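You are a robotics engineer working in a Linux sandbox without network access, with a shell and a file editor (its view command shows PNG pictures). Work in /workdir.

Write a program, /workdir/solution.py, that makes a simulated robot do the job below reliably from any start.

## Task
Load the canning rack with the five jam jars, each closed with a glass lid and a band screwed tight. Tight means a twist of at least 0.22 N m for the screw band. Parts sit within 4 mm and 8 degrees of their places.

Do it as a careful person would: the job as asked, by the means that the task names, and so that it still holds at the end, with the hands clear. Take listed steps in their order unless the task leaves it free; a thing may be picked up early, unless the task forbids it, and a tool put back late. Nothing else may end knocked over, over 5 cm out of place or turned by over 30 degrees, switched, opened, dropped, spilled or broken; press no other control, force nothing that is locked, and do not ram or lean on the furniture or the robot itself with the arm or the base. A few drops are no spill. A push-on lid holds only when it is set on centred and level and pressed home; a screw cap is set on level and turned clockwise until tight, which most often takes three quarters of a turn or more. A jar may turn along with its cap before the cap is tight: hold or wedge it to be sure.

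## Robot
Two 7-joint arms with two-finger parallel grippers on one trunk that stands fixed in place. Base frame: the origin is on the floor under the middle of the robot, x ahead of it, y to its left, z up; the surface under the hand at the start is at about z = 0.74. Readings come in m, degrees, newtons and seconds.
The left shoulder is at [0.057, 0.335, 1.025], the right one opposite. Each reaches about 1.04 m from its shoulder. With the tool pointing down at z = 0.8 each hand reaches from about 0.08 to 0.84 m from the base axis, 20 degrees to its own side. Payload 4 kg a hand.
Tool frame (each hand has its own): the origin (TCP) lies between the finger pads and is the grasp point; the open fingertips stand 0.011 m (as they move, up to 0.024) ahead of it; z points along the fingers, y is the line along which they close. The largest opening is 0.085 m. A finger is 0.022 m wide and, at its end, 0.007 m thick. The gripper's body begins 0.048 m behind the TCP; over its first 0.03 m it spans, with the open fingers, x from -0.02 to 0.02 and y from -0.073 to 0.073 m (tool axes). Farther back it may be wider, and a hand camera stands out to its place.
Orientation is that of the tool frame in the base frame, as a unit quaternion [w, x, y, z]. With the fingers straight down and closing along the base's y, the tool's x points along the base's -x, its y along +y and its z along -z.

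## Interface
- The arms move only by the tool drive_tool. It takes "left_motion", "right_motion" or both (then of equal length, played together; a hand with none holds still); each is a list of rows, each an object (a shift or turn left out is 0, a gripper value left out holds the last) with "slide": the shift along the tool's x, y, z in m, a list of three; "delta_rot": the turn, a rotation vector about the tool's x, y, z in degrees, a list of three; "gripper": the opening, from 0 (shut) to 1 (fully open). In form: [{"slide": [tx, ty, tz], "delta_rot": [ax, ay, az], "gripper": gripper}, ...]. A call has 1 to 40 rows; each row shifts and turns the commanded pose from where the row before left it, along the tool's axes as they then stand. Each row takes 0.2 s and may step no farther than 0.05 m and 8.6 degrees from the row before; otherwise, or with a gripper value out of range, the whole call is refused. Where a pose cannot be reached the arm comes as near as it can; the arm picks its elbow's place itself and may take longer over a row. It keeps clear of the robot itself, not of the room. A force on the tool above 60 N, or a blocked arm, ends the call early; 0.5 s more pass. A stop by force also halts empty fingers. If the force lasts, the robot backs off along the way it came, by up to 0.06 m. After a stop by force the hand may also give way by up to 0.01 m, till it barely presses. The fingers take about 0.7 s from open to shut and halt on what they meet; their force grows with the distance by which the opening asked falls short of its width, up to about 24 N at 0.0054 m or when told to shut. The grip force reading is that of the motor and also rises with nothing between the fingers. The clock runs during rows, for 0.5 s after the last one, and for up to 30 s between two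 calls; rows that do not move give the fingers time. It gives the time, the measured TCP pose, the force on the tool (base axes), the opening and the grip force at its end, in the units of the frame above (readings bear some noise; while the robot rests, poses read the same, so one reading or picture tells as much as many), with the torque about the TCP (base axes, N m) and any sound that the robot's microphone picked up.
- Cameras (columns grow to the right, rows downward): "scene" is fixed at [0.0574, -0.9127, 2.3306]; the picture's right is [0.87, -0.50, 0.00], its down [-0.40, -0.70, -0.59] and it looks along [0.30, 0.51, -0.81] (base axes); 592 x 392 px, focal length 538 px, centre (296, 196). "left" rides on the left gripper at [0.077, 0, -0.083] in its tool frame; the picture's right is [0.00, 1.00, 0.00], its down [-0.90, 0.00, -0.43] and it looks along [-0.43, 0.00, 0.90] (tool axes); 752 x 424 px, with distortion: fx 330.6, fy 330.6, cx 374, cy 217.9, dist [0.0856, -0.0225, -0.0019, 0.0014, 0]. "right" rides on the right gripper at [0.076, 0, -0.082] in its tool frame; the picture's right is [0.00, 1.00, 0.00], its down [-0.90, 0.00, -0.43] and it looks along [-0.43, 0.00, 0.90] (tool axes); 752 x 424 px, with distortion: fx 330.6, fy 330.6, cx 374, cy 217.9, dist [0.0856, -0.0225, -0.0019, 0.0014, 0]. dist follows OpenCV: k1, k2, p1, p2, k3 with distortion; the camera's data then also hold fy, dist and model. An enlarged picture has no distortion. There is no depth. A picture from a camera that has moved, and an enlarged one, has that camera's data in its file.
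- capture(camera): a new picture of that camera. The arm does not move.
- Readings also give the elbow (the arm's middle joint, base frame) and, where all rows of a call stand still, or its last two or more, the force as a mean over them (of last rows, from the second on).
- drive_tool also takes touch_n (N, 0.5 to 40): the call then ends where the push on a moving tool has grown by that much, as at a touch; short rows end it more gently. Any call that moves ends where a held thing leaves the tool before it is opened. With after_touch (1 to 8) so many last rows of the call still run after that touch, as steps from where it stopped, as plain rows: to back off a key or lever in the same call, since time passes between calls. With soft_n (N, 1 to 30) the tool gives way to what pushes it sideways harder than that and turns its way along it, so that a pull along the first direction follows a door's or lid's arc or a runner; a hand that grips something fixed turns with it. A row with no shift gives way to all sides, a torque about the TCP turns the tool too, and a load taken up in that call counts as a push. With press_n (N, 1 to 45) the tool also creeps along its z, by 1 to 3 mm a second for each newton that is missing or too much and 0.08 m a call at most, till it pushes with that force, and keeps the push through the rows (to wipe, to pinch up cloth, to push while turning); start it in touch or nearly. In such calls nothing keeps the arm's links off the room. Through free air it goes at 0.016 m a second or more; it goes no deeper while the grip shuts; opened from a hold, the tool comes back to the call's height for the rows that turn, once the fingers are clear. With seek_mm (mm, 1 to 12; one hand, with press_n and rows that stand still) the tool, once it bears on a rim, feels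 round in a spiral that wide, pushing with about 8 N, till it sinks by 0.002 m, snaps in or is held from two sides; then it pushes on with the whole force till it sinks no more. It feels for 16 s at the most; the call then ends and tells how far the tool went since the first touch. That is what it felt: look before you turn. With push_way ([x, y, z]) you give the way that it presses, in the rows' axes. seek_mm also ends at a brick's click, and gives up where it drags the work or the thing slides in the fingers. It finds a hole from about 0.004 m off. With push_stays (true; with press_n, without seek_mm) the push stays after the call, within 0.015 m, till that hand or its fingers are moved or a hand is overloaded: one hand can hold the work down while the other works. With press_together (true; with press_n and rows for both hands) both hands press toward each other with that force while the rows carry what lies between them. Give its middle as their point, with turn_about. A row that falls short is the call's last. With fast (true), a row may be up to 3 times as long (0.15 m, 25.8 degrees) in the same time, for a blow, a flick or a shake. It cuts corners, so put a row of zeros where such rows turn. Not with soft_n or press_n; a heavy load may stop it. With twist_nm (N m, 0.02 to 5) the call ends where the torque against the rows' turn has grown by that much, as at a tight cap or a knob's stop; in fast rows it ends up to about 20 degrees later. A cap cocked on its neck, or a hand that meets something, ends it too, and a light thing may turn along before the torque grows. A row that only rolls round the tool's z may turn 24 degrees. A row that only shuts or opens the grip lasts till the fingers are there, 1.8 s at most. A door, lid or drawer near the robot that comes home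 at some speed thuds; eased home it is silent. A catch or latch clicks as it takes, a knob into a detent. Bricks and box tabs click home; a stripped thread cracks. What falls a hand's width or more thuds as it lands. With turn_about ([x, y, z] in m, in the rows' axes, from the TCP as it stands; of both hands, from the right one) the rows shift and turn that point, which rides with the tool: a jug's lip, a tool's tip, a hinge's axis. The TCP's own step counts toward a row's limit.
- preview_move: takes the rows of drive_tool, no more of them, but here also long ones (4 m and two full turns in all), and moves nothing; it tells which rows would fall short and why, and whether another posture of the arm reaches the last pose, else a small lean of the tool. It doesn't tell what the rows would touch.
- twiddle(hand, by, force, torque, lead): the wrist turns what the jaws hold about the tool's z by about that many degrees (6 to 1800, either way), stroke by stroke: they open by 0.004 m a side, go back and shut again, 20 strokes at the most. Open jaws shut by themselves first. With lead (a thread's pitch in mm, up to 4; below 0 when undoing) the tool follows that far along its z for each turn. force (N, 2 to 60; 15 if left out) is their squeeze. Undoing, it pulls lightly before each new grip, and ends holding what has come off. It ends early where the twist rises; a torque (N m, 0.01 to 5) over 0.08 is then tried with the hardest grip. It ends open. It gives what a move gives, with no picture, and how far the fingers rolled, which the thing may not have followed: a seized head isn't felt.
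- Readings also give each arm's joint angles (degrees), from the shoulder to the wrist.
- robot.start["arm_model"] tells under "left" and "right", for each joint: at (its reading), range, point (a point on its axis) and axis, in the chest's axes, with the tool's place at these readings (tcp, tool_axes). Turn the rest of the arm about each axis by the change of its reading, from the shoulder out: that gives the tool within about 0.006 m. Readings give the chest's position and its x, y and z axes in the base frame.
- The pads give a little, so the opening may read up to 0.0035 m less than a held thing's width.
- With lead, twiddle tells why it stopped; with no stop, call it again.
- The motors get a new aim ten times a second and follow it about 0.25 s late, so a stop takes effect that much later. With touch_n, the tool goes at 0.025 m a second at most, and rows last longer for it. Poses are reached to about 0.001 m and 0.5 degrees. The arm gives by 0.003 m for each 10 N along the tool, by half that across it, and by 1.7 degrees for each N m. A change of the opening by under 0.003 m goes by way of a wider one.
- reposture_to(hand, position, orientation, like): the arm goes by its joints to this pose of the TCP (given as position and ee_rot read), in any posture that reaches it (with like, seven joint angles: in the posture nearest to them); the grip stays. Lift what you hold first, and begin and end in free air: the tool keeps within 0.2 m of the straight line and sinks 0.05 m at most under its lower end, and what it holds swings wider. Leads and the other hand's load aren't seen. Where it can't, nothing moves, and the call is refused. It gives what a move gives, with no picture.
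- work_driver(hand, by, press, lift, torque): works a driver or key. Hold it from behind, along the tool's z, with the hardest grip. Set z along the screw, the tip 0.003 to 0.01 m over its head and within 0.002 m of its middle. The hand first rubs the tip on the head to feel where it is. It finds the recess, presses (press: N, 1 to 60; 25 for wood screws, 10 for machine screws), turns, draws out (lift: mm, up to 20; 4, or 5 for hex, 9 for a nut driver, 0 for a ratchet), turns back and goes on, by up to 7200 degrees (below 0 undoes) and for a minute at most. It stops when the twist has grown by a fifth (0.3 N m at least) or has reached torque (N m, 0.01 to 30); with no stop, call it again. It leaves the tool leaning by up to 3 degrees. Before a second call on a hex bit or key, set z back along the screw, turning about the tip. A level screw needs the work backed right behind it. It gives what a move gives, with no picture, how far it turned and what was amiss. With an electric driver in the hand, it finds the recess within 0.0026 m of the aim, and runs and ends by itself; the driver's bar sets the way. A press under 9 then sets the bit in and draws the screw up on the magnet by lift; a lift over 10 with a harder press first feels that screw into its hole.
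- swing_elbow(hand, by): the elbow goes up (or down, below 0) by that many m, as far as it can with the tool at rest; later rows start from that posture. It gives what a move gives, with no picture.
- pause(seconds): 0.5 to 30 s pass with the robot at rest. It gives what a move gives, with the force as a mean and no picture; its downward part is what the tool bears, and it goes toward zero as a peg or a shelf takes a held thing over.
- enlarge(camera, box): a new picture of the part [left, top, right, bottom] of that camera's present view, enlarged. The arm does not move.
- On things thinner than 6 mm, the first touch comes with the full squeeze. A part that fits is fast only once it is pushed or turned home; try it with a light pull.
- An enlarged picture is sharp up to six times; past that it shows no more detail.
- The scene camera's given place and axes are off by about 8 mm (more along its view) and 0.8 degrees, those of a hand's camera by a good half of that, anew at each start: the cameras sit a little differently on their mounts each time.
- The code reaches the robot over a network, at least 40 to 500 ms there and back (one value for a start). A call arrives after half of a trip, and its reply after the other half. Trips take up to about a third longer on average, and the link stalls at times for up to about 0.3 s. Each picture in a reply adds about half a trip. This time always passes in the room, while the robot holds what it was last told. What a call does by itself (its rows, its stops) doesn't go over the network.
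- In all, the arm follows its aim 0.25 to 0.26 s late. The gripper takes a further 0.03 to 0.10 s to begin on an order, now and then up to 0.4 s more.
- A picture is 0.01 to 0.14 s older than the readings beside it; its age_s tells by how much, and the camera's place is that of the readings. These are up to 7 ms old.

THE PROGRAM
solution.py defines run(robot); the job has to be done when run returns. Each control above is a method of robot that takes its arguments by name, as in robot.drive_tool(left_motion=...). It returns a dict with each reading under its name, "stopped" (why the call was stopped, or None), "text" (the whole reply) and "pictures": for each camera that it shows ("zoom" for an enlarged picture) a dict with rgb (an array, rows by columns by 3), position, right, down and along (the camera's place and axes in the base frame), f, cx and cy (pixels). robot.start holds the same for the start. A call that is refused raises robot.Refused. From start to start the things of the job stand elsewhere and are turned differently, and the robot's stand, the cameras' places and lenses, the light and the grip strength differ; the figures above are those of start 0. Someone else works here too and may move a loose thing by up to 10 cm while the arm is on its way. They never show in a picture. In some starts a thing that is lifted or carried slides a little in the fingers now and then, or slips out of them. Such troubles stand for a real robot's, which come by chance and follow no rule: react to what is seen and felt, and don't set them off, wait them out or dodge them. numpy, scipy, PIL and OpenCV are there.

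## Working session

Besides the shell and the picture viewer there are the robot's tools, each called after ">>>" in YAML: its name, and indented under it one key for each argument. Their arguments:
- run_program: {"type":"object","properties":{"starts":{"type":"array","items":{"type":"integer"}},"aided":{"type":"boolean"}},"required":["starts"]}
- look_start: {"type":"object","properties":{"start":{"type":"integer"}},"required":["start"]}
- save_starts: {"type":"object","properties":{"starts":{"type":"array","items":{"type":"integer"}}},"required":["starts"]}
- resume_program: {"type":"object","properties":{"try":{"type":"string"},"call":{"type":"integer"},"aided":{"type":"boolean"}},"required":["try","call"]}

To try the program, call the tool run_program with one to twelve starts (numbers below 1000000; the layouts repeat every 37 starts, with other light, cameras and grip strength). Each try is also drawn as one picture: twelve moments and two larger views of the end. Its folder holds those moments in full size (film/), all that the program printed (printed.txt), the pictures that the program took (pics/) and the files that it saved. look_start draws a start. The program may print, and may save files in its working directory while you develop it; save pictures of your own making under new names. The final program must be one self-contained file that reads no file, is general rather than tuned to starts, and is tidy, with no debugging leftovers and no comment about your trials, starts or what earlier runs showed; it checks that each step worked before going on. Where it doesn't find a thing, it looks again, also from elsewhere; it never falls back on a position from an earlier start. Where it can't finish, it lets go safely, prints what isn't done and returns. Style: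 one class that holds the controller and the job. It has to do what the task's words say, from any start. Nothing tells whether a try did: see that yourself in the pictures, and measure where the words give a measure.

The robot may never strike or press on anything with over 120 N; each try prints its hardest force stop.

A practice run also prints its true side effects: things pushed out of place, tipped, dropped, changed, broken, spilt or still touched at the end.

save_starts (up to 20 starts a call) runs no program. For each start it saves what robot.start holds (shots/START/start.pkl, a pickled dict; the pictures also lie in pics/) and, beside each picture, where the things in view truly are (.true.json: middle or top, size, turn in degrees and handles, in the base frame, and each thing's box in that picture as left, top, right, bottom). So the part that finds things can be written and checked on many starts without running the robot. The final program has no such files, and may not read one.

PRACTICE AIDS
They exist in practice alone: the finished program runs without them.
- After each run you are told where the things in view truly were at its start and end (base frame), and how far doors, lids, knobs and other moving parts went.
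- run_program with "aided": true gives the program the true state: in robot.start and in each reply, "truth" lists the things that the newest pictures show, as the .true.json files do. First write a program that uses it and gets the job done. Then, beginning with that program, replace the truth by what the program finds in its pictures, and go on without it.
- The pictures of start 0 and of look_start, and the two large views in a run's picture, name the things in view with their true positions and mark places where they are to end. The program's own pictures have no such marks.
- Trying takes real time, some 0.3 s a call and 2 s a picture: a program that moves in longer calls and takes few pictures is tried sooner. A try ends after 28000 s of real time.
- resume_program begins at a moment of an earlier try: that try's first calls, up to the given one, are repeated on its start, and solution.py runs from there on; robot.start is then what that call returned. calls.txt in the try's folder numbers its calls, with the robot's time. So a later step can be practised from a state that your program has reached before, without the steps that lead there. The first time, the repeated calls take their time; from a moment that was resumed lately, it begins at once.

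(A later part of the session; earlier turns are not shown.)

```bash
    dark = (shade < (1 + deepest) / 2) & (deepest < 0.75)
    _, _, stats, middles = cv2.connectedComponentsWithStats(dark.astype(np.uint8))
    w, h, area = stats[:, 2:].T
    round_ = (np.minimum(w, h) >= 7) & (np.maximum(w, h) <= 13) & (abs(w - h) <= 2) & (area > 0.68 * w * h)
    spots = plane[0, 0] + np.c_[middles[round_] * step, np.zeros(round_.sum())]

    most, best = 0, rack
    for angle in rack[2] + np.radians(sorted(range(-turn, turn + 1), key=abs)):
        votes = (spots[:, None] - on_rack([0, 0, angle], HOLES))[..., :2].reshape(-1, 2)
        votes = votes[apart(votes, rack) < shift]
        if len(votes):
            tree = cKDTree(votes)
            count = sum(tree.query_ball_point(votes, r, return_length=True) for r in (0.001, 0.002, 0.003))
            if count.max() > most:
                most, best = count.max(), np.r_[votes[count.argmax()], angle]
    for limit in (0.004, 0.0025):
        gap, index = cKDTree(on_rack(best, HOLES)).query(spots)
        seen, holes = spots[gap < limit], HOLES[index[gap < limit]]
        if len(seen) < max(10, 0.75 * np.sum(apart(spots, best) < 0.1)):
            return None
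        best = least_squares(lambda r: (on_rack(r, holes) - seen).ravel(), best).x
    return best, project(view, seen), holes


def fit_mount(sightings, rack):
    """The camera's mount and the rack's pose that explain sightings of (picture, pixels, holes).

    Each picture may be off by a fraction of a millimetre of its own, as the arm's readings are.
    """
    def misfit(x):
        errors = [(project(mounted(picture, x[:6]), on_rack(x[6:9], holes) + own) - pixels).ravel() / 0.3
                  for (picture, pixels, holes), own in zip(sightings, x[9:].reshape(-1, 3))]
        return np.concatenate(errors + [x[:6] / 0.007, x[9:] / 0.0007])

    x = least_squares(misfit, np.r_[np.zeros(6), rack, np.zeros(3 * len(sightings))],
                      loss='soft_l1', f_scale=3, x_scale=0.001).x
    return x[:6], x[6:9]


# ---------------------------------------------------------------------------------- the arm's geometry

def frame(heading, tilt):
    """The tool's axes, as columns."""
    h, t = np.radians(np.broadcast_arrays(heading, tilt))
    out, t = np.stack([np.cos(h), np.sin(h), 0 * h], -1), t[..., None]
    x, z = np.cos(t) * out + np.sin(t) * UP, np.sin(t) * out - np.cos(t) * UP
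    return np.stack([x, np.cross(z, x), z], -1)


def pose_at(point, offset, heading, tilt):
    """The poses that bring a point of the tool (offset, in its axes) to a point of the room."""
    position = point - frame(heading, tilt) @ offset
    return np.stack(np.broadcast_arrays(*np.moveaxis(position, -1, 0), heading, tilt), -1).astype(float)


def raised(pose, by):
    return pose + [0, 0, by, 0, 0]


def bearing(hand, point):
    return np.degrees(np.arctan2(point[..., 1] - SHOULDER[hand][1], point[..., 0] - SHOULDER[hand][0]))


def posture(hand, poses):
    """With the elbow up: the wrist's distance from the shoulder, and the wrist's roll, bend and spin."""
    axes = frame(poses[..., 3], poses[..., 4])
    wrist = poses[..., :3] - HAND * axes[..., 2] - SHOULDER[hand]
    stretch = np.linalg.norm(wrist, axis=-1)
    cosine = (stretch ** 2 + FOREARM ** 2 - UPPER_ARM ** 2) / (2 * stretch * FOREARM)
    dip = np.arccos(cosine.clip(-1, 1)) - np.arcsin(wrist[..., 2] / stretch)
    forearm = frame(np.degrees(np.arctan2(wrist[..., 1], wrist[..., 0])), 90 - np.degrees(dip))
    m = np.swapaxes(forearm, -1, -2) @ axes
    return (stretch, *np.degrees([np.arctan2(-m[..., 1, 2], -m[..., 0, 2]), np.arccos(m[..., 2, 2].clip(-1, 1)),
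                                  np.arctan2(-m[..., 2, 1], m[..., 2, 0])]))


def comfortable(hand, poses, slack=0):
    """Which poses keep the arm off its limits and off a straight wrist, where that would flip over."""
    stretch, roll, bend, spin = posture(hand, poses)
    return ((abs(stretch - 0.489) < 0.227 + 0.002 * slack) & (abs(roll) < 125 + 2 * slack)
            & (abs(bend - 64) < 45 + slack) & (abs(spin) < 145 + 2 * slack))


def within_reach(hand, poses, far=0.724):
    """The poses, drawn level toward the shoulder or pushed off it as far as the arm needs."""
    wrist = poses[..., :3] - HAND * frame(poses[..., 3], poses[..., 4])[..., 2] - SHOULDER[hand]
    level = np.linalg.norm(wrist[..., :2], axis=-1, keepdims=True)
    low, high = (np.sqrt(np.maximum(limit ** 2 - wrist[..., 2:] ** 2, 1e-4)) for limit in (0.258, far))
    return np.concatenate([poses[..., :2] + wrist[..., :2] * (level.clip(low, high) / level - 1), poses[..., 2:]], -1)


def view_pose(hand, point, heading, tilt, angle, z):
    """The pose at height z whose camera sees the point at that angle from the fingers' direction."""
    camera, ray = frame(heading, tilt) @ CAMERA, frame(heading, tilt - angle)[:, 2]
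    position = point + ray * (z + camera[2] - point[2]) / ray[2] - camera
    return within_reach(hand, np.r_[position, heading, tilt], 0.71)


def fingertip(opening):
    """How far the fingertips stand ahead of the tool's origin."""
    return np.sqrt(0.0572 ** 2 - (opening / 2 - 0.005) ** 2) - 0.0327


def grip_offset(radius, level, lowest, tilt):
    """Where in the tool's axes the table point under a grip at that level is."""
    t = np.radians(tilt)
    x = -0.006 * np.sin(t)
    z = fingertip(2 * radius) - min((level - lowest - (0.011 - abs(x)) * abs(np.sin(t))) / np.cos(t), 0.019)
    return np.array([x - level * np.sin(t), 0, z + level * np.cos(t)])


def hand_balls(opening):
    """Balls (x, y, z, radius) in the tool's axes that fill the fingers, the wrist and the camera."""
    finger = [(x, opening / 2 + r, fingertip(opening) - back, r) for back, r, half in
              ((0.004, 0.004, 0.007), (0.016, 0.006, 0.006), (0.03, 0.009, 0.005), (0.05, 0.016, 0.005))
              for x in (-half, half)] + [(0, 0.053, -0.068, 0.02)]
    return np.array(finger + [(x, -y, z, r) for x, y, z, r in finger]
                    + [(0, 0, z, 0.046) for z in (-0.1, -0.14, -0.19, -0.25)]
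                    + [(0, 0, -HAND, 0.062), (0.082, 0, -0.094, 0.033), (0.055, 0, -0.165, 0.045)])


def gaps(poses, balls, posts):
    """How far each ball's middle is beside and over each post (x, y, radius, top), at each pose."""
    centres = poses[..., None, :3] + balls[:, :3] @ np.swapaxes(frame(poses[..., 3], poses[..., 4]), -1, -2)
    return apart(centres[..., None, :], posts) - posts[:, 2], centres[..., 2:] - posts[:, 3]


def room(poses, balls, posts):
    """The least distance between the balls and the posts at each pose."""
    beside, over = gaps(poses, balls, posts)
    distance = np.hypot(beside.clip(0), over.clip(0)) + np.maximum(beside, over).clip(None, 0)
    return (distance - balls[:, 3:]).min((-1, -2))


def crowding(clearance):
    """The cost of having so little room."""
    return 4000 * (0.008 - clearance).clip(0) + 300 * (0.03 - clearance).clip(0)


def longest_arc(headings, allowed):
    """The highest and the lowest heading of the longest unbroken run of allowed ones."""
    index = np.flatnonzero(allowed)
    if not len(index):
        raise RuntimeError('there is no room to turn the band')
    run = max(np.split(index, np.flatnonzero(np.diff(index) > 1) + 1), key=len)
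    return headings[run[-1]], headings[run[0]]


# ---------------------------------------------------------------------------------- controller and job

class Canner:
    """Drives the two arms through the job.  A step that fails raises RuntimeError."""

    def __init__(self, robot):
        self.robot = robot
        self.now = robot.start
        self.aim = {hand: self.measured(hand) for hand in SIDE}
        self.heading = {hand: bearing(hand, self.aim[hand][0]) - side * self.now[hand + '_joint angles'][6]
                        for hand, side in SIDE.items()}
        self.mount = {hand: np.zeros(6) for hand in SIDE}
        self.parked = set()
        self.held = None        # the thing being carried, with its hand, offset, tilt and origin
        self.rack = None        # x, y and turn
        self.rings = [SimpleNamespace(kind='ring', foot=None, axis=UP, filled=False) for _ in RINGS]
        self.things = []        # what lies loose on the table
        self.jar = None         # the jar in work
        self.turned = 0         # how far its band is screwed on
        self.tight = False

    # ------------------------------------------------------------------ moving

    def measured(self, hand):
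        return (np.array(self.now[hand + '_position']),
                Rotation.from_quat(np.roll(self.now[hand + '_ee_rot'], -1)).as_matrix())

    def pose(self, hand):
        """The commanded pose, with its heading unwound."""
        position, axes = self.aim[hand]
        turn = np.degrees(np.arctan2(axes[0, 1], -axes[1, 1])) - self.heading[hand]
        return np.r_[position, self.heading[hand] + (turn + 180) % 360 - 180,
                     np.degrees(np.arctan2(axes[2, 0], -axes[2, 2]))]

    def drive(self, hand, poses, opening=None, **guard):
        """Play the poses as rows.  Returns whether the guard (a touch or a twist) ended them."""
        self.parked.discard(hand)
        for first in range(0, len(poses), 40):
            part, rows = poses[first:first + 40], []
            position, axes = self.aim[hand]
            for pose in part:
                turned = frame(*pose[3:])
                rows.append({'slide': (axes.T @ (pose[:3] - position)).tolist(),
                             'delta_rot': Rotation.from_matrix(axes.T @ turned).as_rotvec(degrees=True).tolist()})
                position, axes = pose[:3], turned
            if opening is not None:
                rows[0]['gripper'] = min(opening / WIDEST, 1)
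            self.now = self.robot.drive_tool(**{hand + '_motion': rows}, **guard)
            self.aim[hand], self.heading[hand] = (position, axes), part[len(part) // 2][3]
            stopped = self.now['stopped']
            if stopped or 'out of reach' in self.now['text']:
                self.aim[hand] = self.measured(hand)
                if guard and stopped and 'asked' in stopped:
                    return True
                raise RuntimeError(stopped or f'the {hand} hand fell short of its aim')
        return False

    def move(self, hand, *goals, step=0.04, opening=None, **guard):
        """Go through the goals along straight lines.  Returns whether the guard ended the move."""
        legs = []
        for a, b in zip((self.pose(hand),) + goals, goals):
            count = max(np.linalg.norm((b - a)[:3]) / step, np.linalg.norm((b - a)[3:]) / 7.5)
            legs.append(np.linspace(a, b, int(count) + 2)[1:])
        return self.drive(hand, within_reach(hand, np.concatenate(legs)), opening, **guard)

    def settle(self, hand, pose):
        """Take out what the arm, in free air, is still off its position."""
        for _ in range(3):
            position = self.measured(hand)[0]
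            if apart(position, pose) < 0.0006 and abs(position[2] - pose[2]) < 0.001:
                break
            self.aim[hand] = (position, self.aim[hand][1])
            self.move(hand, pose)

    def grip(self, hand, opening):
        """Set the fingers and return how far apart they end."""
        self.now = self.robot.drive_tool(**{hand + '_motion': [{'gripper': min(opening / WIDEST, 1)}]})
        if self.now['stopped']:
            self.aim[hand] = self.measured(hand)
        return self.now[hand + '_opening']

    def take_hold(self, hand, kind):
        if abs(self.grip(hand, 0) - 2 * SHAPES[kind].radius) > 0.004:
            raise RuntimeError(f'the fingers did not close on the {kind}')

    def rise(self, hand, z=CRUISE):
        pose = self.pose(hand)
        if pose[2] < z - 0.002:
            self.move(hand, raised(pose, z - pose[2]), step=0.015 if self.held else 0.03)

    def travel(self, hand, goal, opening=None):
        """Take an empty hand to a pose over everything; it hangs straight on the way where it must."""
        self.rise(hand)
        start = self.pose(hand)
        direct = comfortable(hand, within_reach(hand, np.linspace(start, goal, 20)), slack=6).all()
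        stops = [] if direct else [pose * [1, 1, 1, 1, 0] for pose in (start, goal)]
        self.move(hand, *stops, goal, opening=opening)
        self.aim[hand] = self.measured(hand)

    def carry(self, goal):
        """Take the held thing to a pose or, if things are in the way, to just high enough over it."""
        hand, radius = self.held.hand, SHAPES[self.held.kind].radius
        start = self.pose(hand)
        line = np.linspace(start, goal, 40) * [1, 1, 0, 1, 1]
        balls = np.r_[hand_balls(2 * radius), [[*self.held.offset, radius + 0.01]]]
        beside, over = gaps(line, balls, self.posts())
        below = np.r_[balls[:-1, 3] + 0.008, 0.022][:, None]
        z = max((below - over)[beside < balls[:, 3:] + 0.012].max(), start[2], goal[2])
        self.rise(hand, z)
        self.move(hand, raised(goal, z - goal[2]), step=0.03)

    def straighten(self, hand):
        """Bring the arm back to the posture that the plans assume: elbow up, wrist bent down."""
        pose, side = self.pose(hand), SIDE[hand]
        _, roll, bend, spin = posture(hand, pose)
        joints = self.now[hand + '_joint angles']
        toward = bearing(hand, pose[:3] - HAND * frame(*pose[3:])[:, 2])
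        try:
            if joints[5] < 0 or abs(joints[4] - side * roll) > 100:
                self.now = self.robot.reposture_to(
                    hand=hand, position=[*pose[:2], max(pose[2], CRUISE + 0.06)],
                    orientation=np.roll(Rotation.from_matrix(frame(*pose[3:])).as_quat(), 1).tolist(),
                    like=[-side * toward, 35, 0, joints[3], side * roll, bend, side * spin])
            elif abs((self.now[hand + '_elbow'] - SHOULDER[hand]) @ frame(toward, 0)[:, 1]) > 0.09:
                self.now = self.robot.swing_elbow(hand=hand, by=0.3)
        except self.robot.Refused:
            return
        self.aim[hand] = self.measured(hand)

    def park(self, hand):
        if hand not in self.parked:
            self.travel(hand, np.array([0.38, 0.58 * SIDE[hand], CRUISE + 0.08, 0, 0]), WIDEST)
            self.straighten(hand)
            self.parked.add(hand)

    def use(self, hand):
        """Give the table to one hand."""
        self.park(OTHER[hand])
        self.rise(hand)
        self.straighten(hand)

    # ------------------------------------------------------------------ looking

    def capture(self, hand):
        return self.robot.capture(camera=hand)['pictures'][hand]

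    def look(self, hand):
        return study(mounted(self.capture(hand), self.mount[hand]))

    def overview(self, round_):
        """(hand, picture) pairs that cover the table; each round takes them from other places."""
        stands = ([(0.42, 0.3), (0.68, 0.3)], [(0.55, 0.1), (0.74, 0.2), (0.58, 0.5)],
                  [(0.36, 0.12), (0.36, 0.52), (0.72, 0.48)])[round_]
        pictures = []
        for hand in sorted(SIDE, key=lambda hand: hand in self.parked):
            self.use(hand)
            for x, y in stands:
                self.travel(hand, np.array([x, y * SIDE[hand], TABLE + 0.31, 0, 25]), WIDEST)
                pictures.append((hand, self.capture(hand)))
        return pictures

    def calibrate(self, hand, near):
        """Find the rack from several sides, and with it how this hand's camera really sits."""
        self.use(hand)
        rack, sightings = np.r_[near[:2], 0], []
        for side, tilt, z in ((85, 25, 0.92), (0, 0, 0.9), (-85, 25, 0.92), (-100, 0, 0.9), (-20, 15, 1.02)):
            centre = np.r_[rack[:2], PLATE]
            self.travel(hand, view_pose(hand, centre, bearing(hand, centre) + side, tilt, 18, z), WIDEST)
            picture = self.capture(hand)
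            view = mounted(picture, self.mount[hand])
            match = match_rack(view, rack, *((0.025, 4) if sightings else (0.12, 90)))
            if match:
                rack = match[0]
                sightings.append((picture, *match[1:]))
        if len(sightings) < 4:
            raise RuntimeError('the rack is not where it was seen')
        self.mount[hand], rack = fit_mount(sightings, rack)
        # The holes look the same after half a turn; the rings do not.
        views = [study(mounted(picture, self.mount[hand])) for picture, _, _ in sightings]
        self.set_rack(max((rack, rack + [0, 0, np.pi]), key=lambda rack: sum(
            outline(view, on_rack(rack, RINGS), SHAPES['ring'].rims).sum() for view in views)))

    def set_rack(self, rack):
        self.rack = rack
        for ring, foot in zip(self.rings, on_rack(rack, RINGS)):
            ring.foot = foot

    def fixtures(self):
        """The rack, its rings and the jars in them."""
        return ([SimpleNamespace(kind='rack', foot=np.r_[self.rack[:2], TABLE], axis=UP)] + self.rings
                + [SimpleNamespace(kind='closed jar', foot=ring.foot, axis=UP) for ring in self.rings if ring.filled])

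    def posts(self, *but):
        """The table and all that stands on it, but for some things, as posts (x, y, radius, top)."""
        return np.array([(0, 0, 9, TABLE)] + [
            (*thing.foot[:2], SHAPES[thing.kind].radius, thing.foot[2] + SHAPES[thing.kind].height)
            for thing in self.things + self.fixtures() if not any(thing is other for other in but)])

    def wanted(self):
        """How many things of each kind should lie on the table."""
        left = sum(not ring.filled for ring in self.rings)
        stage = ('jar', 'lidded jar', 'closed jar').index(self.jar.kind) if self.jar else 0
        return {'closed jar': stage == 2, 'band': left - (stage == 2), 'lidded jar': stage == 1,
                'jar': left - (stage > 0), 'lid': left - (stage > 0)}

    def survey(self):
        """Find the rack and the loose things, looking from more places while any are missing."""
        pictures = []
        for round_ in range(3):
            pictures += self.overview(round_)
            views = [study(mounted(picture, self.mount[hand])) for hand, picture in pictures]
            if self.rack is None:
                racks = [rack for view in views for rack in find(view, 'rack', np.r_[view.origin[:2], TABLE], 0.45)
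                         if not any(bare(other, rack) for other in views)]
                if not racks:
                    continue
                near = max(racks, key=lambda rack: rack.score).foot
                try:
                    for hand in sorted(SIDE, key=lambda hand: hand in self.parked):
                        self.calibrate(hand, near)
                except RuntimeError:
                    self.rack = None
                    raise
                views = [study(mounted(picture, self.mount[hand])) for hand, picture in pictures]
            else:
                self.locate(min(views, key=lambda view: apart(view.origin, self.rack)), self.rings[0])
            self.take_stock(views)
            if len(self.things) == sum(self.wanted().values()):
                return
        if self.rack is None:
            raise RuntimeError('the rack is not in sight')

    def take_stock(self, views):
        """List the loose things that some view shows and no view denies."""
        wanted = self.wanted()
        seen = [(thing, view) for view in views for kind in wanted if wanted[kind]
                for thing in find(view, kind, np.r_[view.origin[:2], TABLE], 0.45)]
        for thing, view in seen:
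            if self.jar and thing.kind == self.jar.kind and apart(thing.foot, self.jar.foot) < 0.015:
                thing.score += 0.2
        self.things = []
        for thing, view in sorted(seen, key=lambda pair: -pair[0].score):
            others = self.things + self.fixtures()
            if (thing.score > 0.5 and wanted[thing.kind] and not hidden(view, thing, others)
                    and not any(bare(other, thing) for other in views)):
                wanted[thing.kind] -= 1
                self.things.append(thing)
        if self.jar:
            begun = [thing for thing in self.things if thing.kind == self.jar.kind != 'jar']
            self.jar = begun[0] if begun else None

    def locate(self, view, thing):
        """Update where a thing is from a view of it.  Returns whether it shows."""
        if thing.kind == 'ring':
            match = match_rack(view, self.rack, 0.006, 3) or match_rack(view, self.rack, 0.12, 45)
            if not match or len(match[1]) < 25 and apart(match[0], self.rack) > 0.006:
                return False
            self.set_rack(match[0])
        elif thing.kind != 'spot':
            others = [other for other in self.things + self.fixtures() if other is not thing]
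            heights = np.arange(-0.001, 0.008, 0.002) if thing.kind == 'closed jar' else [0]
            seen = [twin for z in heights for twin in find(view, thing.kind, np.r_[thing.foot[:2], TABLE + z], 0.13)
                    if twin.score > 0.45 and (apart(twin.foot, thing.foot) < 0.01 or not hidden(view, twin, others))]
            if not seen:
                return False
            thing.foot = max(seen, key=lambda twin: twin.score - 2 * apart(twin.foot, thing.foot)).foot
        return True

    def sight(self, hand, thing, heading, tilt, z):
        """Find a thing from close by; if it does not show, from higher up.  Returns the view."""
        for higher, angle in ((0, 10 if self.held else 24), (0.07, 8), (0.15, 10 if self.held else 30)):
            top = thing.foot + SHAPES[thing.kind].height * UP
            pose = view_pose(hand, top, heading, tilt, angle, z + higher)
            if self.held:
                self.carry(pose)
            else:
                self.travel(hand, pose, 2 * SHAPES[thing.kind].radius + 0.026)
            view = self.look(hand)
            if self.locate(view, thing):
                return view
        raise RuntimeError(f'the {thing.kind} is not where it was')

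    def check_grip(self, view):
        """See how the held thing sits in the fingers, and return how far it has slid."""
        held = self.held
        position, axes = self.measured(held.hand)
        pose = self.pose(held.hand)
        score, foot, lean = fit_held(view, SHAPES[held.kind].rims, position + axes @ held.offset, pose[3])
        if score < 0.35:
            return 0
        offset = axes.T @ (foot - position) * [1, 0, 1]
        slid = np.linalg.norm(offset - held.offset)
        if slid > 0.002 or abs(lean) > 3:
            held.offset, held.tilt = offset, pose[4] + lean
        return slid

    # ------------------------------------------------------------------ planning

    def stances(self, hand, point, offset, tilt, opening, posts):
        """The poses all round that bring offset to point, and each one's cost, infinite out of reach."""
        poses = pose_at(point, offset, bearing(hand, point) + np.arange(-140, 141, 5), tilt)
        cost = crowding(room(poses, hand_balls(opening), posts[1:])) + 0.08 * abs(posture(hand, poses)[3])
        return poses, np.where(comfortable(hand, poses) & comfortable(hand, raised(poses, 0.05)), cost, np.inf)

    def plan(self, thing, target):
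        """The hand, its grip's offset and its grasp that best take a thing to a target."""
        shape, posts, plans = SHAPES[thing.kind], self.posts(thing, target), []
        for hand in SIDE:
            for tilt in range(0, 56, 5):
                offset = grip_offset(shape.radius, *shape.grip, tilt)
                grasps, cost = self.stances(hand, thing.foot, offset, tilt, 2 * shape.radius + 0.026, posts)
                _, then = self.stances(hand, target.foot + shape.seat * UP, offset, tilt,
                                       2 * shape.radius + 0.01, posts)
                plans.append((cost.min() + then.min() + tilt + 8 * (hand in self.parked),
                              hand, offset, grasps[cost.argmin()]))
        cost, *plan = min(plans, key=lambda plan: plan[0])
        if cost == np.inf:
            raise RuntimeError(f'no hand can take the {thing.kind} to the {target.kind}')
        return plan

    def workplace(self, jar, spots):
        """(cost, spot, hand, pose) of the best way to hold a jar from the side at one of the spots."""
        posts = self.posts(jar)[1:]
        clearance = (apart(spots[:, None], posts) - posts[:, 2]).min(1) - 0.05
        far = np.max([apart(spots, shoulder) for shoulder in SHOULDER.values()], 0)
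        options = [(np.inf, None, None, None)]
        for hand, side in SIDE.items():
            for heading in -side * np.arange(20, 121, 10):
                holds = [pose_at(spots + HOLD_HEIGHT * UP, 0.006 * UP, heading, HOLD_TILT * k) for k in (1, 0.7, 0.4)]
                turns = [pose_at(spots + 0.15 * UP, 0 * UP, heading + k, 0) for k in (-15, 15)]
                able = np.all([comfortable(hand, pose) for pose in holds]
                              + [comfortable(OTHER[hand], pose) for pose in turns], 0) & (clearance > -0.005)
                if able.any():
                    cost = (crowding(room(holds[0][able], hand_balls(WIDEST), posts) - 0.004)
                            + crowding(clearance[able]) + 100 * abs(far[able] - 0.62)
                            + 0.1 * abs(heading + 60 * side) + 4 * (hand == 'right'))
                    options.append((cost.min(), spots[able][cost.argmin()], hand, holds[0][able][cost.argmin()]))
        return min(options, key=lambda option: option[0])

    def nearest(self, kind, point):
        things = [thing for thing in self.things if thing.kind == kind]
        if not things:
            raise RuntimeError(f'no {kind} is in sight')
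        return min(things, key=lambda thing: apart(thing.foot, point))

    # ------------------------------------------------------------------ handling

    def pick(self, thing, plan):
        """Grip a thing, once it is seen at rest, as plan() says: by (hand, offset, grasp)."""
        for _ in range(6):
            hand, offset, grasp = plan()
            before = thing.foot
            self.use(hand)
            self.sight(hand, thing, *grasp[3:], max(CRUISE, thing.foot[2] + SHAPES[thing.kind].height + 0.06))
            if apart(thing.foot, before) < 0.004:
                break
        else:
            raise RuntimeError(f'the {thing.kind} does not keep still')
        grasp[:3] += thing.foot - before
        over = raised(grasp, thing.foot[2] + SHAPES[thing.kind].height + 0.035 - grasp[2])
        self.move(hand, raised(grasp, self.pose(hand)[2] - grasp[2]), over, step=0.025)
        self.aim[hand] = self.measured(hand)
        if self.move(hand, grasp, step=0.02, touch_n=6):
            raise RuntimeError(f'the hand met something on its way down to the {thing.kind}')
        self.settle(hand, grasp)
        self.take_hold(hand, thing.kind)
        position, axes = self.measured(hand)
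        thing.hand, thing.offset, thing.tilt = hand, axes.T @ (thing.foot - position) * [1, 0, 1], grasp[4]

    def fetch(self, thing, target):
        """Pick a thing up and set it on or into a target; the fingers still hold it."""
        self.pick(thing, lambda: self.plan(thing, target))
        self.things = [other for other in self.things if other is not thing]
        self.held = thing
        if self.check_grip(self.look(thing.hand)) > 0.006:
            self.held = None
            raise RuntimeError(f'the {thing.kind} sits badly in the fingers')
        self.put(target)

    def stance_for(self, target):
        """The heading at which to put the held thing, and how far the hand can turn on from there."""
        held, shape = self.held, SHAPES[self.held.kind]
        poses, cost = self.stances(held.hand, target.foot + shape.seat * UP * (target.kind != 'spot'), held.offset,
                                   held.tilt, 2 * shape.radius + 0.01, self.posts(target))
        if cost.min() == np.inf:
            raise RuntimeError(f'the {target.kind} is out of reach')
        ways = within_reach(held.hand, raised(np.linspace(self.pose(held.hand), poses, 20), 0.04))
        cost += 30 * ~comfortable(held.hand, ways, slack=6).all(0)
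        if held.kind != 'band':
            return poses[cost.argmin(), 3], 0
        first, last = longest_arc(poses[:, 3], cost < cost.min() + 25)
        return first, first - last

    def put(self, target):
        """Set the held thing on or into a target, and feel that it goes all the way down."""
        held, hand = self.held, self.held.hand
        seat = SHAPES[held.kind].seat * (target.kind != 'spot')
        rim = SHAPES[target.kind].height - seat
        nudges = [0 * UP, 0 * UP, *circle(0.0015, 0, 4), *circle(0.003, 0, 6)]
        for attempt, nudge in enumerate(nudges):
            for _ in range(6 if attempt in (0, 1, 6) else 0):
                heading, held.arc = self.stance_for(target)
                before = target.foot
                z = pose_at(target.foot, held.offset, heading, held.tilt)[2] + seat + rim + 0.03
                self.check_grip(self.sight(hand, target, heading, held.tilt, z))
                if apart(target.foot, before) < 0.004:
                    break
            home = pose_at(target.foot + seat * UP + nudge, held.offset, heading, held.tilt)
            over = raised(home, rim + 0.006)
            if apart(self.pose(hand), over) > 0.008:
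                self.carry(over)
            self.move(hand, over, step=0.015)
            self.settle(hand, over)
            self.move(hand, raised(home, -0.009), step=0.005, touch_n=6 if 'jar' in held.kind else 3)
            position, axes = self.measured(hand)
            if position[2] - home[2] < max(0.6 * rim, 0.02 * (target.kind == 'spot')):
                self.aim[hand] = (self.aim[hand][0], self.aim[hand][1])
                self.move(hand, raised(home, position[2] - home[2]))
                held.foot = np.r_[(position + axes @ held.offset)[:2], target.foot[2]]
                return
            self.move(hand, raised(home, max(rim, position[2] - home[2]) + 0.006))
        raise RuntimeError(f'the {held.kind} does not go down at the {target.kind}')

    def release(self):
        held, self.held = self.held, None
        self.grip(held.hand, 2 * SHAPES[held.kind].radius + 0.01)
        self.rise(held.hand)

    def stroke(self, hand, offset, by):
        """Turn the gripped band clockwise, bearing lightly on it and following it down the thread."""
        pose = self.pose(hand)
        turns = np.linspace(0, by, int(by / 8) + 2)
        pivots = pose[:3] + frame(*pose[3:]) @ offset - np.outer(PITCH * turns / 360, UP)
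        poses = pose_at(pivots, offset, pose[3] - turns, pose[4])
        self.drive(hand, np.r_[raised(poses, -0.004), poses[-1:]])
        self.turned += by

    def twist_home(self, hand, last):
        """Turn the gripped band on as far as heading last.  Returns whether it got tight."""
        while (pose := self.pose(hand))[3] > last + 3:
            turns = np.arange(0, pose[3] - last, 3)
            if not self.drive(hand, pose - np.outer(turns, [0, 0, PITCH / 360, 1, 0]), twist_nm=0.2):
                break
            for count in range(10):
                self.move(hand, self.pose(hand) - [0, 0, 0, 2, 0])
                twist = self.now[hand + '_wrist_torque'][2]
                if twist > TIGHT:
                    return True
                if count > 1 and twist < 0.1:
                    break
        return False

    # ------------------------------------------------------------------ the job

    def make_room(self):
        """Choose a jar if none is in work, and move it if it cannot be held where it stands."""
        spots = grid(np.array([0.5, 0, TABLE]), 0.24, 0.02)[:, 4:-3].reshape(-1, 3)
        jars = [self.jar] if self.jar else [thing for thing in self.things if thing.kind == 'jar']
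        for jar in jars:
            if self.workplace(jar, np.r_[jar.foot[:2], TABLE][None])[0] < (45 if self.jar else 25):
                self.jar = jar
                return
        spot = self.workplace(self.jar, spots)[1]
        jar = self.jar or self.nearest('jar', self.rack if spot is None else spot)
        spot = self.workplace(jar, spots)[1]
        if spot is None:
            raise RuntimeError('there is no room to close a jar')
        if apart(spot, jar.foot) > 0.015:
            self.fetch(jar, SimpleNamespace(kind='spot', foot=spot))
            self.things.append(jar)
            self.release()
        self.jar = jar

    def put_lid_on(self):
        self.fetch(self.nearest('lid', self.jar.foot), self.jar)
        self.jar.kind = 'lidded jar'
        self.release()

    def put_band_on(self):
        band = self.nearest('band', self.jar.foot)
        self.fetch(band, self.jar)
        self.jar.kind, self.turned, self.tight, self.held = 'closed jar', 0, False, None
        self.stroke(band.hand, band.offset, band.arc)
        self.grip(band.hand, 0.07)
        self.rise(band.hand)

    def tighten(self):
        """Run the band down with one hand, then hold the jar with the other and twist it tight."""
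        jar, shape = self.jar, SHAPES['closed jar']
        offset = grip_offset(shape.radius, 0.089, 0.078, 0)
        stance = SimpleNamespace()

        def plan():
            cost, _, stance.holder, stance.hold = self.workplace(jar, np.r_[jar.foot[:2], TABLE][None])
            if cost > 100:
                raise RuntimeError('there is no room to hold the jar')
            hand = OTHER[stance.holder]
            poses, cost = self.stances(hand, jar.foot, offset, 0, 0.07, self.posts(jar))
            stance.first, stance.last = longest_arc(poses[:, 3], cost < 40)
            return hand, offset, pose_at(jar.foot, offset, stance.first, 0)

        def regrip(heading):
            self.grip(hand, 0.066)
            self.move(hand, np.r_[self.pose(hand)[:3], heading, 0])

        self.pick(jar, plan)
        hand, holder = jar.hand, stance.holder
        while self.turned < THREAD:
            self.stroke(hand, offset, min(THREAD + 15 - self.turned, stance.first - stance.last))
            if self.turned < THREAD:
                regrip(stance.first)
                self.take_hold(hand, 'band')

        # The hands' cameras and knuckles pass each other only while both face the same way.
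        heading = stance.hold[3]
        first, last = min(heading + 40, stance.first), max(heading - 25, stance.last)
        regrip(first)
        hold = pose_at(np.r_[self.measured(hand)[0][:2], TABLE + HOLD_HEIGHT], 0.006 * UP, heading, HOLD_TILT)
        behind = pose_at(hold[:3], 0.075 * UP, heading, HOLD_TILT)
        self.travel(holder, raised(behind, CRUISE - behind[2]), WIDEST)
        try:
            if self.move(holder, behind, hold, step=0.02, touch_n=7):
                raise RuntimeError('the holding hand met something on its way to the jar')
            self.settle(holder, hold)
            self.take_hold(holder, 'jar')
            for _ in range(int(1.5 * THREAD / (first - last))):
                self.take_hold(hand, 'band')
                self.tight = self.twist_home(hand, last)
                if self.tight:
                    break
                regrip(first)
            else:
                raise RuntimeError('the band turns without getting tight')
        finally:
            self.grip(hand, 0.07)
            self.grip(holder, WIDEST)
            self.move(holder, behind, step=0.02)
            self.park(holder)

    def load(self):
        """Set the closed jar into the farthest empty ring, and see that it stands there."""
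        jar = self.jar
        ring = max((ring for ring in self.rings if not ring.filled), key=lambda ring: ring.foot[0])
        self.fetch(jar, ring)
        ring.filled, self.jar = True, None
        self.release()

    def next_step(self):
        if not self.jar:
            self.make_room()
        elif self.jar.kind == 'jar':
            self.put_lid_on()
        elif self.jar.kind == 'lidded jar':
            self.put_band_on()
        elif not self.tight:
            self.make_room()
            self.tighten()
        else:
            self.load()

    def let_go(self):
        """Put back what is still held, open the hands and take them out of the way."""
        held = self.held
        if held and abs(self.now[held.hand + '_opening'] - 2 * SHAPES[held.kind].radius) < 0.008:
            try:
                self.put(SimpleNamespace(kind='spot', foot=held.foot))
            except RuntimeError as trouble:
                print(f'Could not put the {held.kind} back: {trouble}')
        self.held = None
        for hand in SIDE:
            if hand not in self.parked:
                self.grip(hand, self.now[hand + '_opening'] + 0.012)
                self.park(hand)

    def work(self):
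        troubles, sure = 0, False
        while not all(ring.filled for ring in self.rings) and troubles < 6:
            try:
                if not sure:
                    self.let_go()
                    self.survey()
                    sure = True
                self.next_step()
            except (RuntimeError, self.robot.Refused) as trouble:
                print(f'At {self.now["t"]} s: {trouble}')
                troubles, sure = troubles + 1, False
        self.let_go()
        left = sum(not ring.filled for ring in self.rings)
        print(f'Not done: {left} of the five jars are not closed and in the rack.' if left else
              'Done: five jars are closed tight and stand in the rack.')


def run(robot):
    Canner(robot).work()
E
cat > dev/tail.py <<'E'


# ---- development hooks
import pickle, traceback, sys
np.set_printoptions(precision=4, suppress=True, linewidth=220)
_H={'jar':0.086,'lid':0.016,'band':0.024,'rack':0.034}
class Spy:
    def __init__(s,robot):
        s.r=robot; s.start=robot.start; s.Refused=robot.Refused; s.n=0; s.log=[]; s.truth=robot.start.get('truth',[]); s.c=None
    def __getattr__(s,name):
        def call(**kw):
            r=getattr(s.r,name)(**kw); s.n+=1; s.truth=r.get('truth',[])
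            who='/'.join(f.name for f in traceback.extract_stack()[:-1] if f.name not in('run','work','next_step','drive','move','<module>','wrapped','capture','look','main'))[-60:]
            ex=[l[:150] for l in r['text'].split('\n') if not l.startswith(('t:','left_','right_','chest','left joints','right joints','stops so')) and 'asked' not in l]
            if ex and name!='capture': print('   !',s.n,who,name,ex,r.get('left_joint angles'),r.get('right_joint angles'))
            if name=='capture':
                h=kw['camera']; pic=dict(r['pictures'][h]); pic['rgb']=cv2.imencode('.png',pic['rgb'])[1]; c=s.c
                s.log.append(dict(tag=who,cam=h,pic=pic,truth=s.truth,call=s.n,mount=c.mount.get(h),state={k:v for k,v in c.now.items() if k not in('pictures','truth')},
                    world=pickle.loads(pickle.dumps({k:v for k,v in c.__dict__.items() if k not in('robot','now')}))))
            return r
        return call
    def err(s,kind,foot):
        k,dz={'lidded jar':('jar',0),'closed jar':('band',0.074)}.get(kind,(kind,0))
        T=[(np.array(t['centre'])-UP*(_H[k]/2+dz),t) for t in s.truth if t['name'].endswith(k)] if k in _H else []
        if not T: return ''
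        f,t=min(T,key=lambda ft:np.linalg.norm(ft[0]-foot)); return 'err %s tilt %s yaw %s'%(((foot-f)*1000).round(1),t['tilt'],t['yaw'])
def hook(name,after):
    f=getattr(Canner,name)
    def wrapped(c,*a,**k):
        r=f(c,*a,**k); t=after(c,r,*a,**k)
        if t is not None: print(c.robot.n,c.now['t'],name,*t)
        return r
    setattr(Canner,name,wrapped)
def heldfoot(c):
    p,R=c.measured(c.held.hand); return p+R@c.held.offset
hook('take_stock',lambda c,r,v:[len(c.things),[(t.kind,float(round(t.score,2))) for t in c.things]])
hook('calibrate',lambda c,r,h,n:[h,c.mount[h],c.rack,c.robot.err('rack',np.r_[c.rack[:2],TABLE])])
hook('locate',lambda c,r,v,t:None if t.kind=='spot' else [t.kind,r,t.foot,c.robot.err('rack',np.r_[c.rack[:2],TABLE]) if t.kind=='ring' else c.robot.err(t.kind,t.foot)])
hook('check_grip',lambda c,r,v:[round(r*1000,1),c.held.offset,round(c.held.tilt,1),c.robot.err(c.held.kind,heldfoot(c))])
hook('take_hold',lambda c,r,h,k:[h,k,c.pose(h),c.now[h+'_opening'],c.now[h+'_contact_force'],c.now[h+'_joint angles'],np.round(posture(h,c.pose(h)),2)])
hook('put',lambda c,r,t:[c.held.kind,c.pose(c.held.hand),'dz',round((heldfoot(c)[2]-t.foot[2]-SHAPES[c.held.kind].seat)*1000,1),c.robot.err(c.held.kind,heldfoot(c)),c.now[c.held.hand+'_contact_force']])
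hook('stroke',lambda c,r,h,o,by:[round(by),c.measured(h)[0],c.now[h+'_contact_force'],'band',c.robot.err('closed jar',np.r_[c.jar.foot[:2],TABLE]),'jar',c.robot.err('jar',np.r_[c.jar.foot[:2],TABLE])])
hook('twist_home',lambda c,r,h,l:[r,round(c.pose(h)[3]),round(l),c.now[h+'_wrist_torque'],c.now[h+'_contact_force'],'band',c.robot.err('closed jar',np.r_[c.jar.foot[:2],TABLE]),'jar',c.robot.err('jar',np.r_[c.jar.foot[:2],TABLE])])
hook('move',lambda c,r,h,*g,**k:['touch',r,c.now[h+'_contact_force'],'short',round((c.measured(h)[0][2]-g[-1][2])*1000,1)] if 'touch_n' in k and (r or c.held) else None)
JARS=5
def run(robot):
    spy=Spy(robot); c=spy.c=Canner(spy); step=c.next_step
    def limited():
        if sum(r.filled for r in c.rings)>=JARS: raise KeyboardInterrupt
        step()
    Canner.next_step=lambda c:limited()
    try: c.work()
    except KeyboardInterrupt: pass
    except Exception: print(traceback.format_exc())
    pickle.dump(spy.log,open('log.pkl','wb')); print('='*2500)
E
cat > tmp/w1.py <<'E'
import sys; sys.path.insert(0,'dev')
from main import *
from logs import *
import time
class R: pass
for l in shots(range(37)):
    if l['cam']!='left': continue
    r=R(); r.start=l['state']; c=Canner(r)
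    import json
    T=json.load(open(f"shots/{l['name'][:-4]}/pics/000_scene.true.json")); T=T if isinstance(T,list) else T['things']
    rk=[t for t in T if 'rack' in t['name']]; f=[f for k,f,t in l['feet'] if k=='rack'][0]
    c.set_rack(np.r_[f[:2],np.radians(rk[0]['yaw']) if rk else 0])
    c.things=[SimpleNamespace(kind=k,foot=f,axis=UP) for k,f,t in l['feet'] if k!='rack']; out=[]
    def fetch(thing,target):
        h,off,g=c.plan(thing,target); cl=room(g,hand_balls(2*SHAPES[thing.kind].radius+0.026),c.posts(thing)[1:]); c.parked={OTHER[h]}
        c.things=[o for o in c.things if o is not thing]; thing.hand,thing.offset,thing.tilt=h,off,g[4]; c.held=thing; c.aim[h]=(g[:3],frame(*g[3:])); c.heading[h]=g[3]
        hd,arc=c.stance_for(target); put=pose_at(target.foot+SHAPES[thing.kind].seat*UP,off,hd,g[4]); c2=room(put,hand_balls(2*SHAPES[thing.kind].radius+0.01),c.posts(target)[1:])
        ok=comfortable(h,within_reach(h,raised(np.linspace(g,put,20),0.04)),6).all()
        out.append(f"{thing.kind[0]}{h[0].upper()}{g[4]:.0f}"+(f"({arc:.0f})" if thing.kind=='band' and arc<100 else '')+(f"!{cl*1000:.0f}/{c2*1000:.0f}" if min(cl,c2)<0.006 else '')+('' if ok else '!PATH')); thing.foot=target.foot; c.held=None
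    c.fetch=fetch; c.release=lambda:None; t0=time.time()
    try:
        for i in range(5):
            c.make_room(); w=c.workplace(c.jar,c.jar.foot[None]); out.append(f"[{w[0]:.0f} {w[2][0]}{w[3][3]:.0f}]")
            fetch(c.nearest('lid',c.jar.foot),c.jar); fetch(c.nearest('band',c.jar.foot),c.jar); c.jar.kind='closed jar'; c.load(); out.append('|')
    except RuntimeError as e: out.append(str(e))
    print(l['name'][:-4],' '.join(out),round(time.time()-t0,1))
E
python3 tmp/w1.py
```

```text
0 jL0 [14 r100] lR0 bR0 cR0 | jL0 [10 l-90] lR0 bR0 cR0 | jL0 [9 l-100] lL10 bR0 cR0 | jL0 [9 l-100] lL0 bR20 cR0 | jL10 [9 l-100] lR0 bR0 cR0 | 2.4
1 [19 r100] lL0 bL10 cL0 | jL10 [13 r100] lR0 bR0 cR0 | jL0 [9 l-100] lL0 bR0 cR0 | jR0 [9 l-100] lR0 bR10 cR0 | jL5 [9 l-100] lR0 bR0 cR0 | 1.9
2 jR0 [88 l-100] lR0!5/73 bR0 cR10 | jR0 [21 l-110] lR0 bR0 cL10 | jL0 [17 l-110] lL5 bR0 cR0 | jL0 [17 l-110] lR0 bR0 cR0 | jL0 [36 r110] lR5 bR30 cR5 | 2.1
3 jR0 [23 l-90] lR0!4/112 bR5 cR15 | jL0 [16 l-110] lR0 bL5 cL5 | jL0 [124 r110] lL0 bL0 cL0 | jL0 [124 r110] lL20 bR5 cR5 | jL15 [199 l-100] lR0 bR0 cR5 | 2.1
4 jR0 [64 l-110] lR0 bR0!-5/97 cL0 | jL0 [32 l-110] lL5 bR0 cL5 | jL5 [85 l-110] lR0 bR0 cR0 | jL5 [109 l-110] lL5 bR5 cR0 | jL5 [186 l-110] lR0 bR0 cR0 | 2.0
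5 jL0 [25 r100] lR0 bR10 cL0 | jL5 [15 l-100] lL10 bR0!0/117 cR0 | jL0 [14 r90] lL0 bL25 cL0 | jL0 [14 r90] lR15 bR0 cR0 | jL0 [14 r90] lR0 bR0 cR0 | 2.0
6 jR10 [59 l-80] lR0 bR5 cR15 | jR0 [23 r110] lL0 bL0 cL0 | jL0 [22 r110] lR20 bR5 cR5 | jL0 [18 l-110] lR0 bR0 cR0 | jL0 [115 r110] lR5 bR5 cR5 | 2.1
7 jR0 [22 l-100] lR0!3/108 bR0 cR20 | jR0 [12 l-110] lR0!4/106 bR0 cR10 | [23 r110] lL0 bR15(70) cL5 | jL0 [12 l-110] lR0 bR0 cR0 | jL0 [17 l-110] lR10 bR25(95) cR5 | 1.9
8 jL25 [63 l-80] lR0!-7/88 bR0 cR15 | jR0 [30 l-90] lR0 bR0 cR0 | [24 r120] lL0 bL0 cL0 | jL0 [26 l-110] lR5 bL5 cL5 | jL5 [217 l-110] lR10 bR20 cR0 | 2.1
9 jR0 [28 l-110] lR0 bR0 cL15 | [19 r120] lL0 bR5 cR10 | jL0 [15 l-110] lR0 bR0 cL0 | jL0 [16 l-110] lR0 bR15 cR0 | jL0 [57 l-110] lR0 bR15 cR0 | 2.0
10 jL0 [19 l-110] lL5 bL5 cL0 | jL5 [15 l-110] lR0 bR0 cR5 | jL0 [53 r100] lL10 bR0 cL0 | jL0 [17 r90] lL0 bL10 cL0 | jL0 [17 r90] lL0 bR20 cL0 | 2.2
11 jR0 [26 l-110] lR0 bR0 cL5 | jL0 [16 l-110] lL5 bL5 cL5 | jL0 [16 l-110] lR0 bR0 cR0 | jL0 [56 r110] lL0 bR5 cR5 | jL0 [93 r110] lR5 bR20 cR5 | 2.1
12 jR0 [17 l-110] lR0 bR0 cL20 | [22 r110] lL0 bL15 cL10 | jL0 [15 r110] lL0 bR5 cR20 | jL0 [15 r110] lR0 bR0 cL0 | jL0 [15 r110] lR0 bR25 cL0 | 1.9
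13 jR0 [97 l-80] lR0!2/77 bR0 cR5 | jL10 [58 l-100] lR0 bR0 cR5 | jL0 [86 r110] lL0 bR10 cR5 | jL5 [154 l-110] lR0 bR0 cR0 | jL15 [202 l-110] lL10 bR5 cR0 | 2.0
14 jR0 [38 l-90] lR0 bR0 cR20 | jL15 [24 l-100] lR0 bR0!2/118 cL10 | jL0 [19 l-110] lL5 bR0 cR5 | jL5 [47 l-100] lL5 bR0 cR5 | jL0 [88 r110] lL30 bR20 cR5 | 2.0
15 jR0 [39 l-110] lR0!-7/93 bR0 cL0 | jL10 [20 l-100] lR0 bR0 cL10 | jL0 [16 l-110] lL5 bR0 cR0 | jL0 [78 r100] lL10!2/29 bR0 cL0 | jL0 [53 r90] lL20 bR15 cR0 | 2.0
16 jR0 [25 l-100] lR0 bR0 cR20 | jL0 [17 l-110] lR0 bR0 cL5 | jL5 [20 l-110] lR0 bR0 cL5 | jL5 [20 l-110] lL5 bR0 cR0 | jL0 [156 r110] lL10 bR10 cR5 | 2.0
17 jL0 [24 r110] lL0 bL0 cL15 | jL0 [20 r110] lL0 bR5 cR5 | jL0 [16 l-110] lR0 bR0 cL5 | jL10 [16 l-110] lR0 bR0 cR0 | jL0 [59 l-110] lR10 bR15 cR0 | 2.3
18 jR0 [66 l-110] lR0 bR0 cL10 | jR15 [26 l-90] lR0 bR0 cL20 | jL20 [26 l-90] lL20 bR0!5/145 cR5 | jL0 [74 r110] lL0 bL0 cL0 | jL15 [75 r110] lL0 bL5 cL0 | 2.4
19 jL0 [29 r110] lL0 bL10 cL15 | jL0 [18 l-110] lL5 bR0 cL5 | [25 r100] lR20 bR20(60) cR20 | jL5 [17 l-110] lR0 bR5 cR0 | jL0 [113 r110] lR5 bR5 cR5 | 2.1
20 jR0 [89 l-90] lR0 bR0 cR10 | jL0 [95 r100] lL20 bL10 cL0 | jL5 [109 l-110] lR0 bR0 cL5 | jR0 [144 l-110] lR0 bR0 cR0 | jL20 [237 l-90] lR15 bR0 cR0 | 2.3
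21 [25 r20] lL0 bL0 cL10 | [25 r110] lR5 bR5(80) cR20 | jL5 [16 l-100] lR0 bR5 cL5 | jL5 [15 l-100] lL5 bR5 cR10 | jL15 [16 r110] lR20 bR25 cL0 | 1.9
22 jL10 [26 l-110] lR0 bR0 cR0 | jL20 [46 l-90] lR0!-16/70 bR5 cR0 | jL5 [20 l-100] lR0 bR15 cR0 | jR5 [16 l-100] lR15 bR0 cR0 | jL10 [16 l-100] lR0 bR0 cR0 | 2.2
23 jR0 [140 l-110] lR0 bR0 cR0 | jR5 [64 r110] lR5 bR5(80) cR5 | jL0 [64 r110] lR15 bR5(80) cL0 | jL0 [141 l-110] lL5 bR0 cR0 | jL0 [185 r110] lR5 bR20 cR5 | 2.2
24 jL0 [35 l-110] lR0 bL5 cL5 | jL0 [15 l-110] lR0 bR0 cL5 | jL0 [15 l-110] lL5 bL10 cL5 | jL10 [50 r90] lL0 bL10 cL0 | jL0 [50 r90] lL0 bL0 cL0 | 2.3
25 jL0 [23 l-110] lR0 bR0 cR15 | jL5 [19 l-110] lL5 bR0 cL5 | jL5 [24 l-110] lL5 bR0 cR0 | jL5 [24 l-110] lR20 bR10 cR0 | jL0 [151 r110] lR25 bR5 cR5 | 2.1
26 jL0 [17 l-110] lR0 bR0 cL5 | jL0 [17 l-110] lR0 bR0 cR10 | jL0 [20 l-110] lL5 bR0 cL5 | jL5 [19 l-100] lR25 bR5 cR0 | jL10 [216 l-100] lR0 bR15 cR10 | 2.0
27 jR0 [40 l-100] lR0 bR0 cL15 | jL5 [20 l-110] lR0 bR0 cL5 | jL5 [20 l-110] lL15 bL5(80) cL5 | jL5 [20 l-110] lL5 bL10 cL5 | jL0 [19 l-110] lL5 bR25(85) cR5 | 2.1
28 jL5 [100 r100] lR10 bR10(0) cL0 | jL0 [108 r100] lL25 bR15(70) cL5 | jL0 [108 r100] lR15 bL5 cL0 | jL0 [108 r100] lR15 bR20 cL0 | jL0 [108 r100] lR15 bR15(70) cL0 | 2.1
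29 jR0 [48 l-110] lR0!-8/79 bR0 cR10 | jL0 [32 l-110] lL5 bR0 cL5 | jL5 [85 l-110] lR0 bR0 cR0 | jL5 [109 l-110] lL5 bR5 cR0 | jL5 [186 l-110] lR10 bR0 cR0 | 2.2
30 jR0 [42 l-80] lR0!-3/73 bR0 cR25 | jR0 [26 l-80] lR0 bR5 cL20 | [21 r110] lL0 bL0 cL0 | jL0 [24 r110] lL0 bL10 cL0 | jL5 [24 r110] lR5 bR5(80) cL0 | 2.1
31 jL0 [100 r110] lR25 bR15(60) cL0 | jL0 [104 r90] lL0 bL10 cL0 | jL0 [94 r110] lL5 bR20 cR5 | jR0 [178 l-110] lR0 bR0 cR0 | jL15 [223 l-110] lR0 bR0 cR0 | 2.2
32 jL0 [23 r110] lL0 bR5 cL5 | jL0 [23 r110] lL0 bR5 cL0 | jL0 [23 r110] lL0 bR15 cR10 | jL20 [19 l-110] lR0 bR0 cR10 | jL15 [34 r110] lR5 bR5 cR5 | 2.3
33 jL0 [18 r110] lL0 bL0 cL10 | jL0 [17 l-110] lL0 bR0!-1/109 cL0 | jL0 [14 l-110] lL5 bR0 cR15 | jL0 [14 l-110] lL5 bR0 cL5 | jL0 [14 l-110] lR0 bR5 cR10 | 2.3
34 jR0 [161 l-90] lR0 bR0 cR0 | jL0 [138 r100] lL0 bL5 cL0 | jL0 [250 r100] lL5 bR0 cR0 | jR5 [113 r110] lR5 bR5(80) cR5 | jL0 [225 r110] lR25 bR10 cR5 | 2.5
35 jL15 [26 l-100] lR0 bR0!5/89 cR15 | jL0 [17 l-110] lL5 bR0 cL5 | jL0 [17 l-110] lR10 bR0 cR0 | jL0 [136 r110] lL10 bL0 cL0 | jL15 [177 l-100] lR15 bR0 cR0 | 2.4
36 jL5 [36 l-110] lL10 bR0 cL5 | jR0 [31 l-100] lR0 bR0 cR5 | jL5 [35 l-110] lL5 bL5(80) cL5 | jL0 [19 l-110] lL5 bR0 cR0 | jL0 [214 r110] lR5 bR15 cR5 | 2.3
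```

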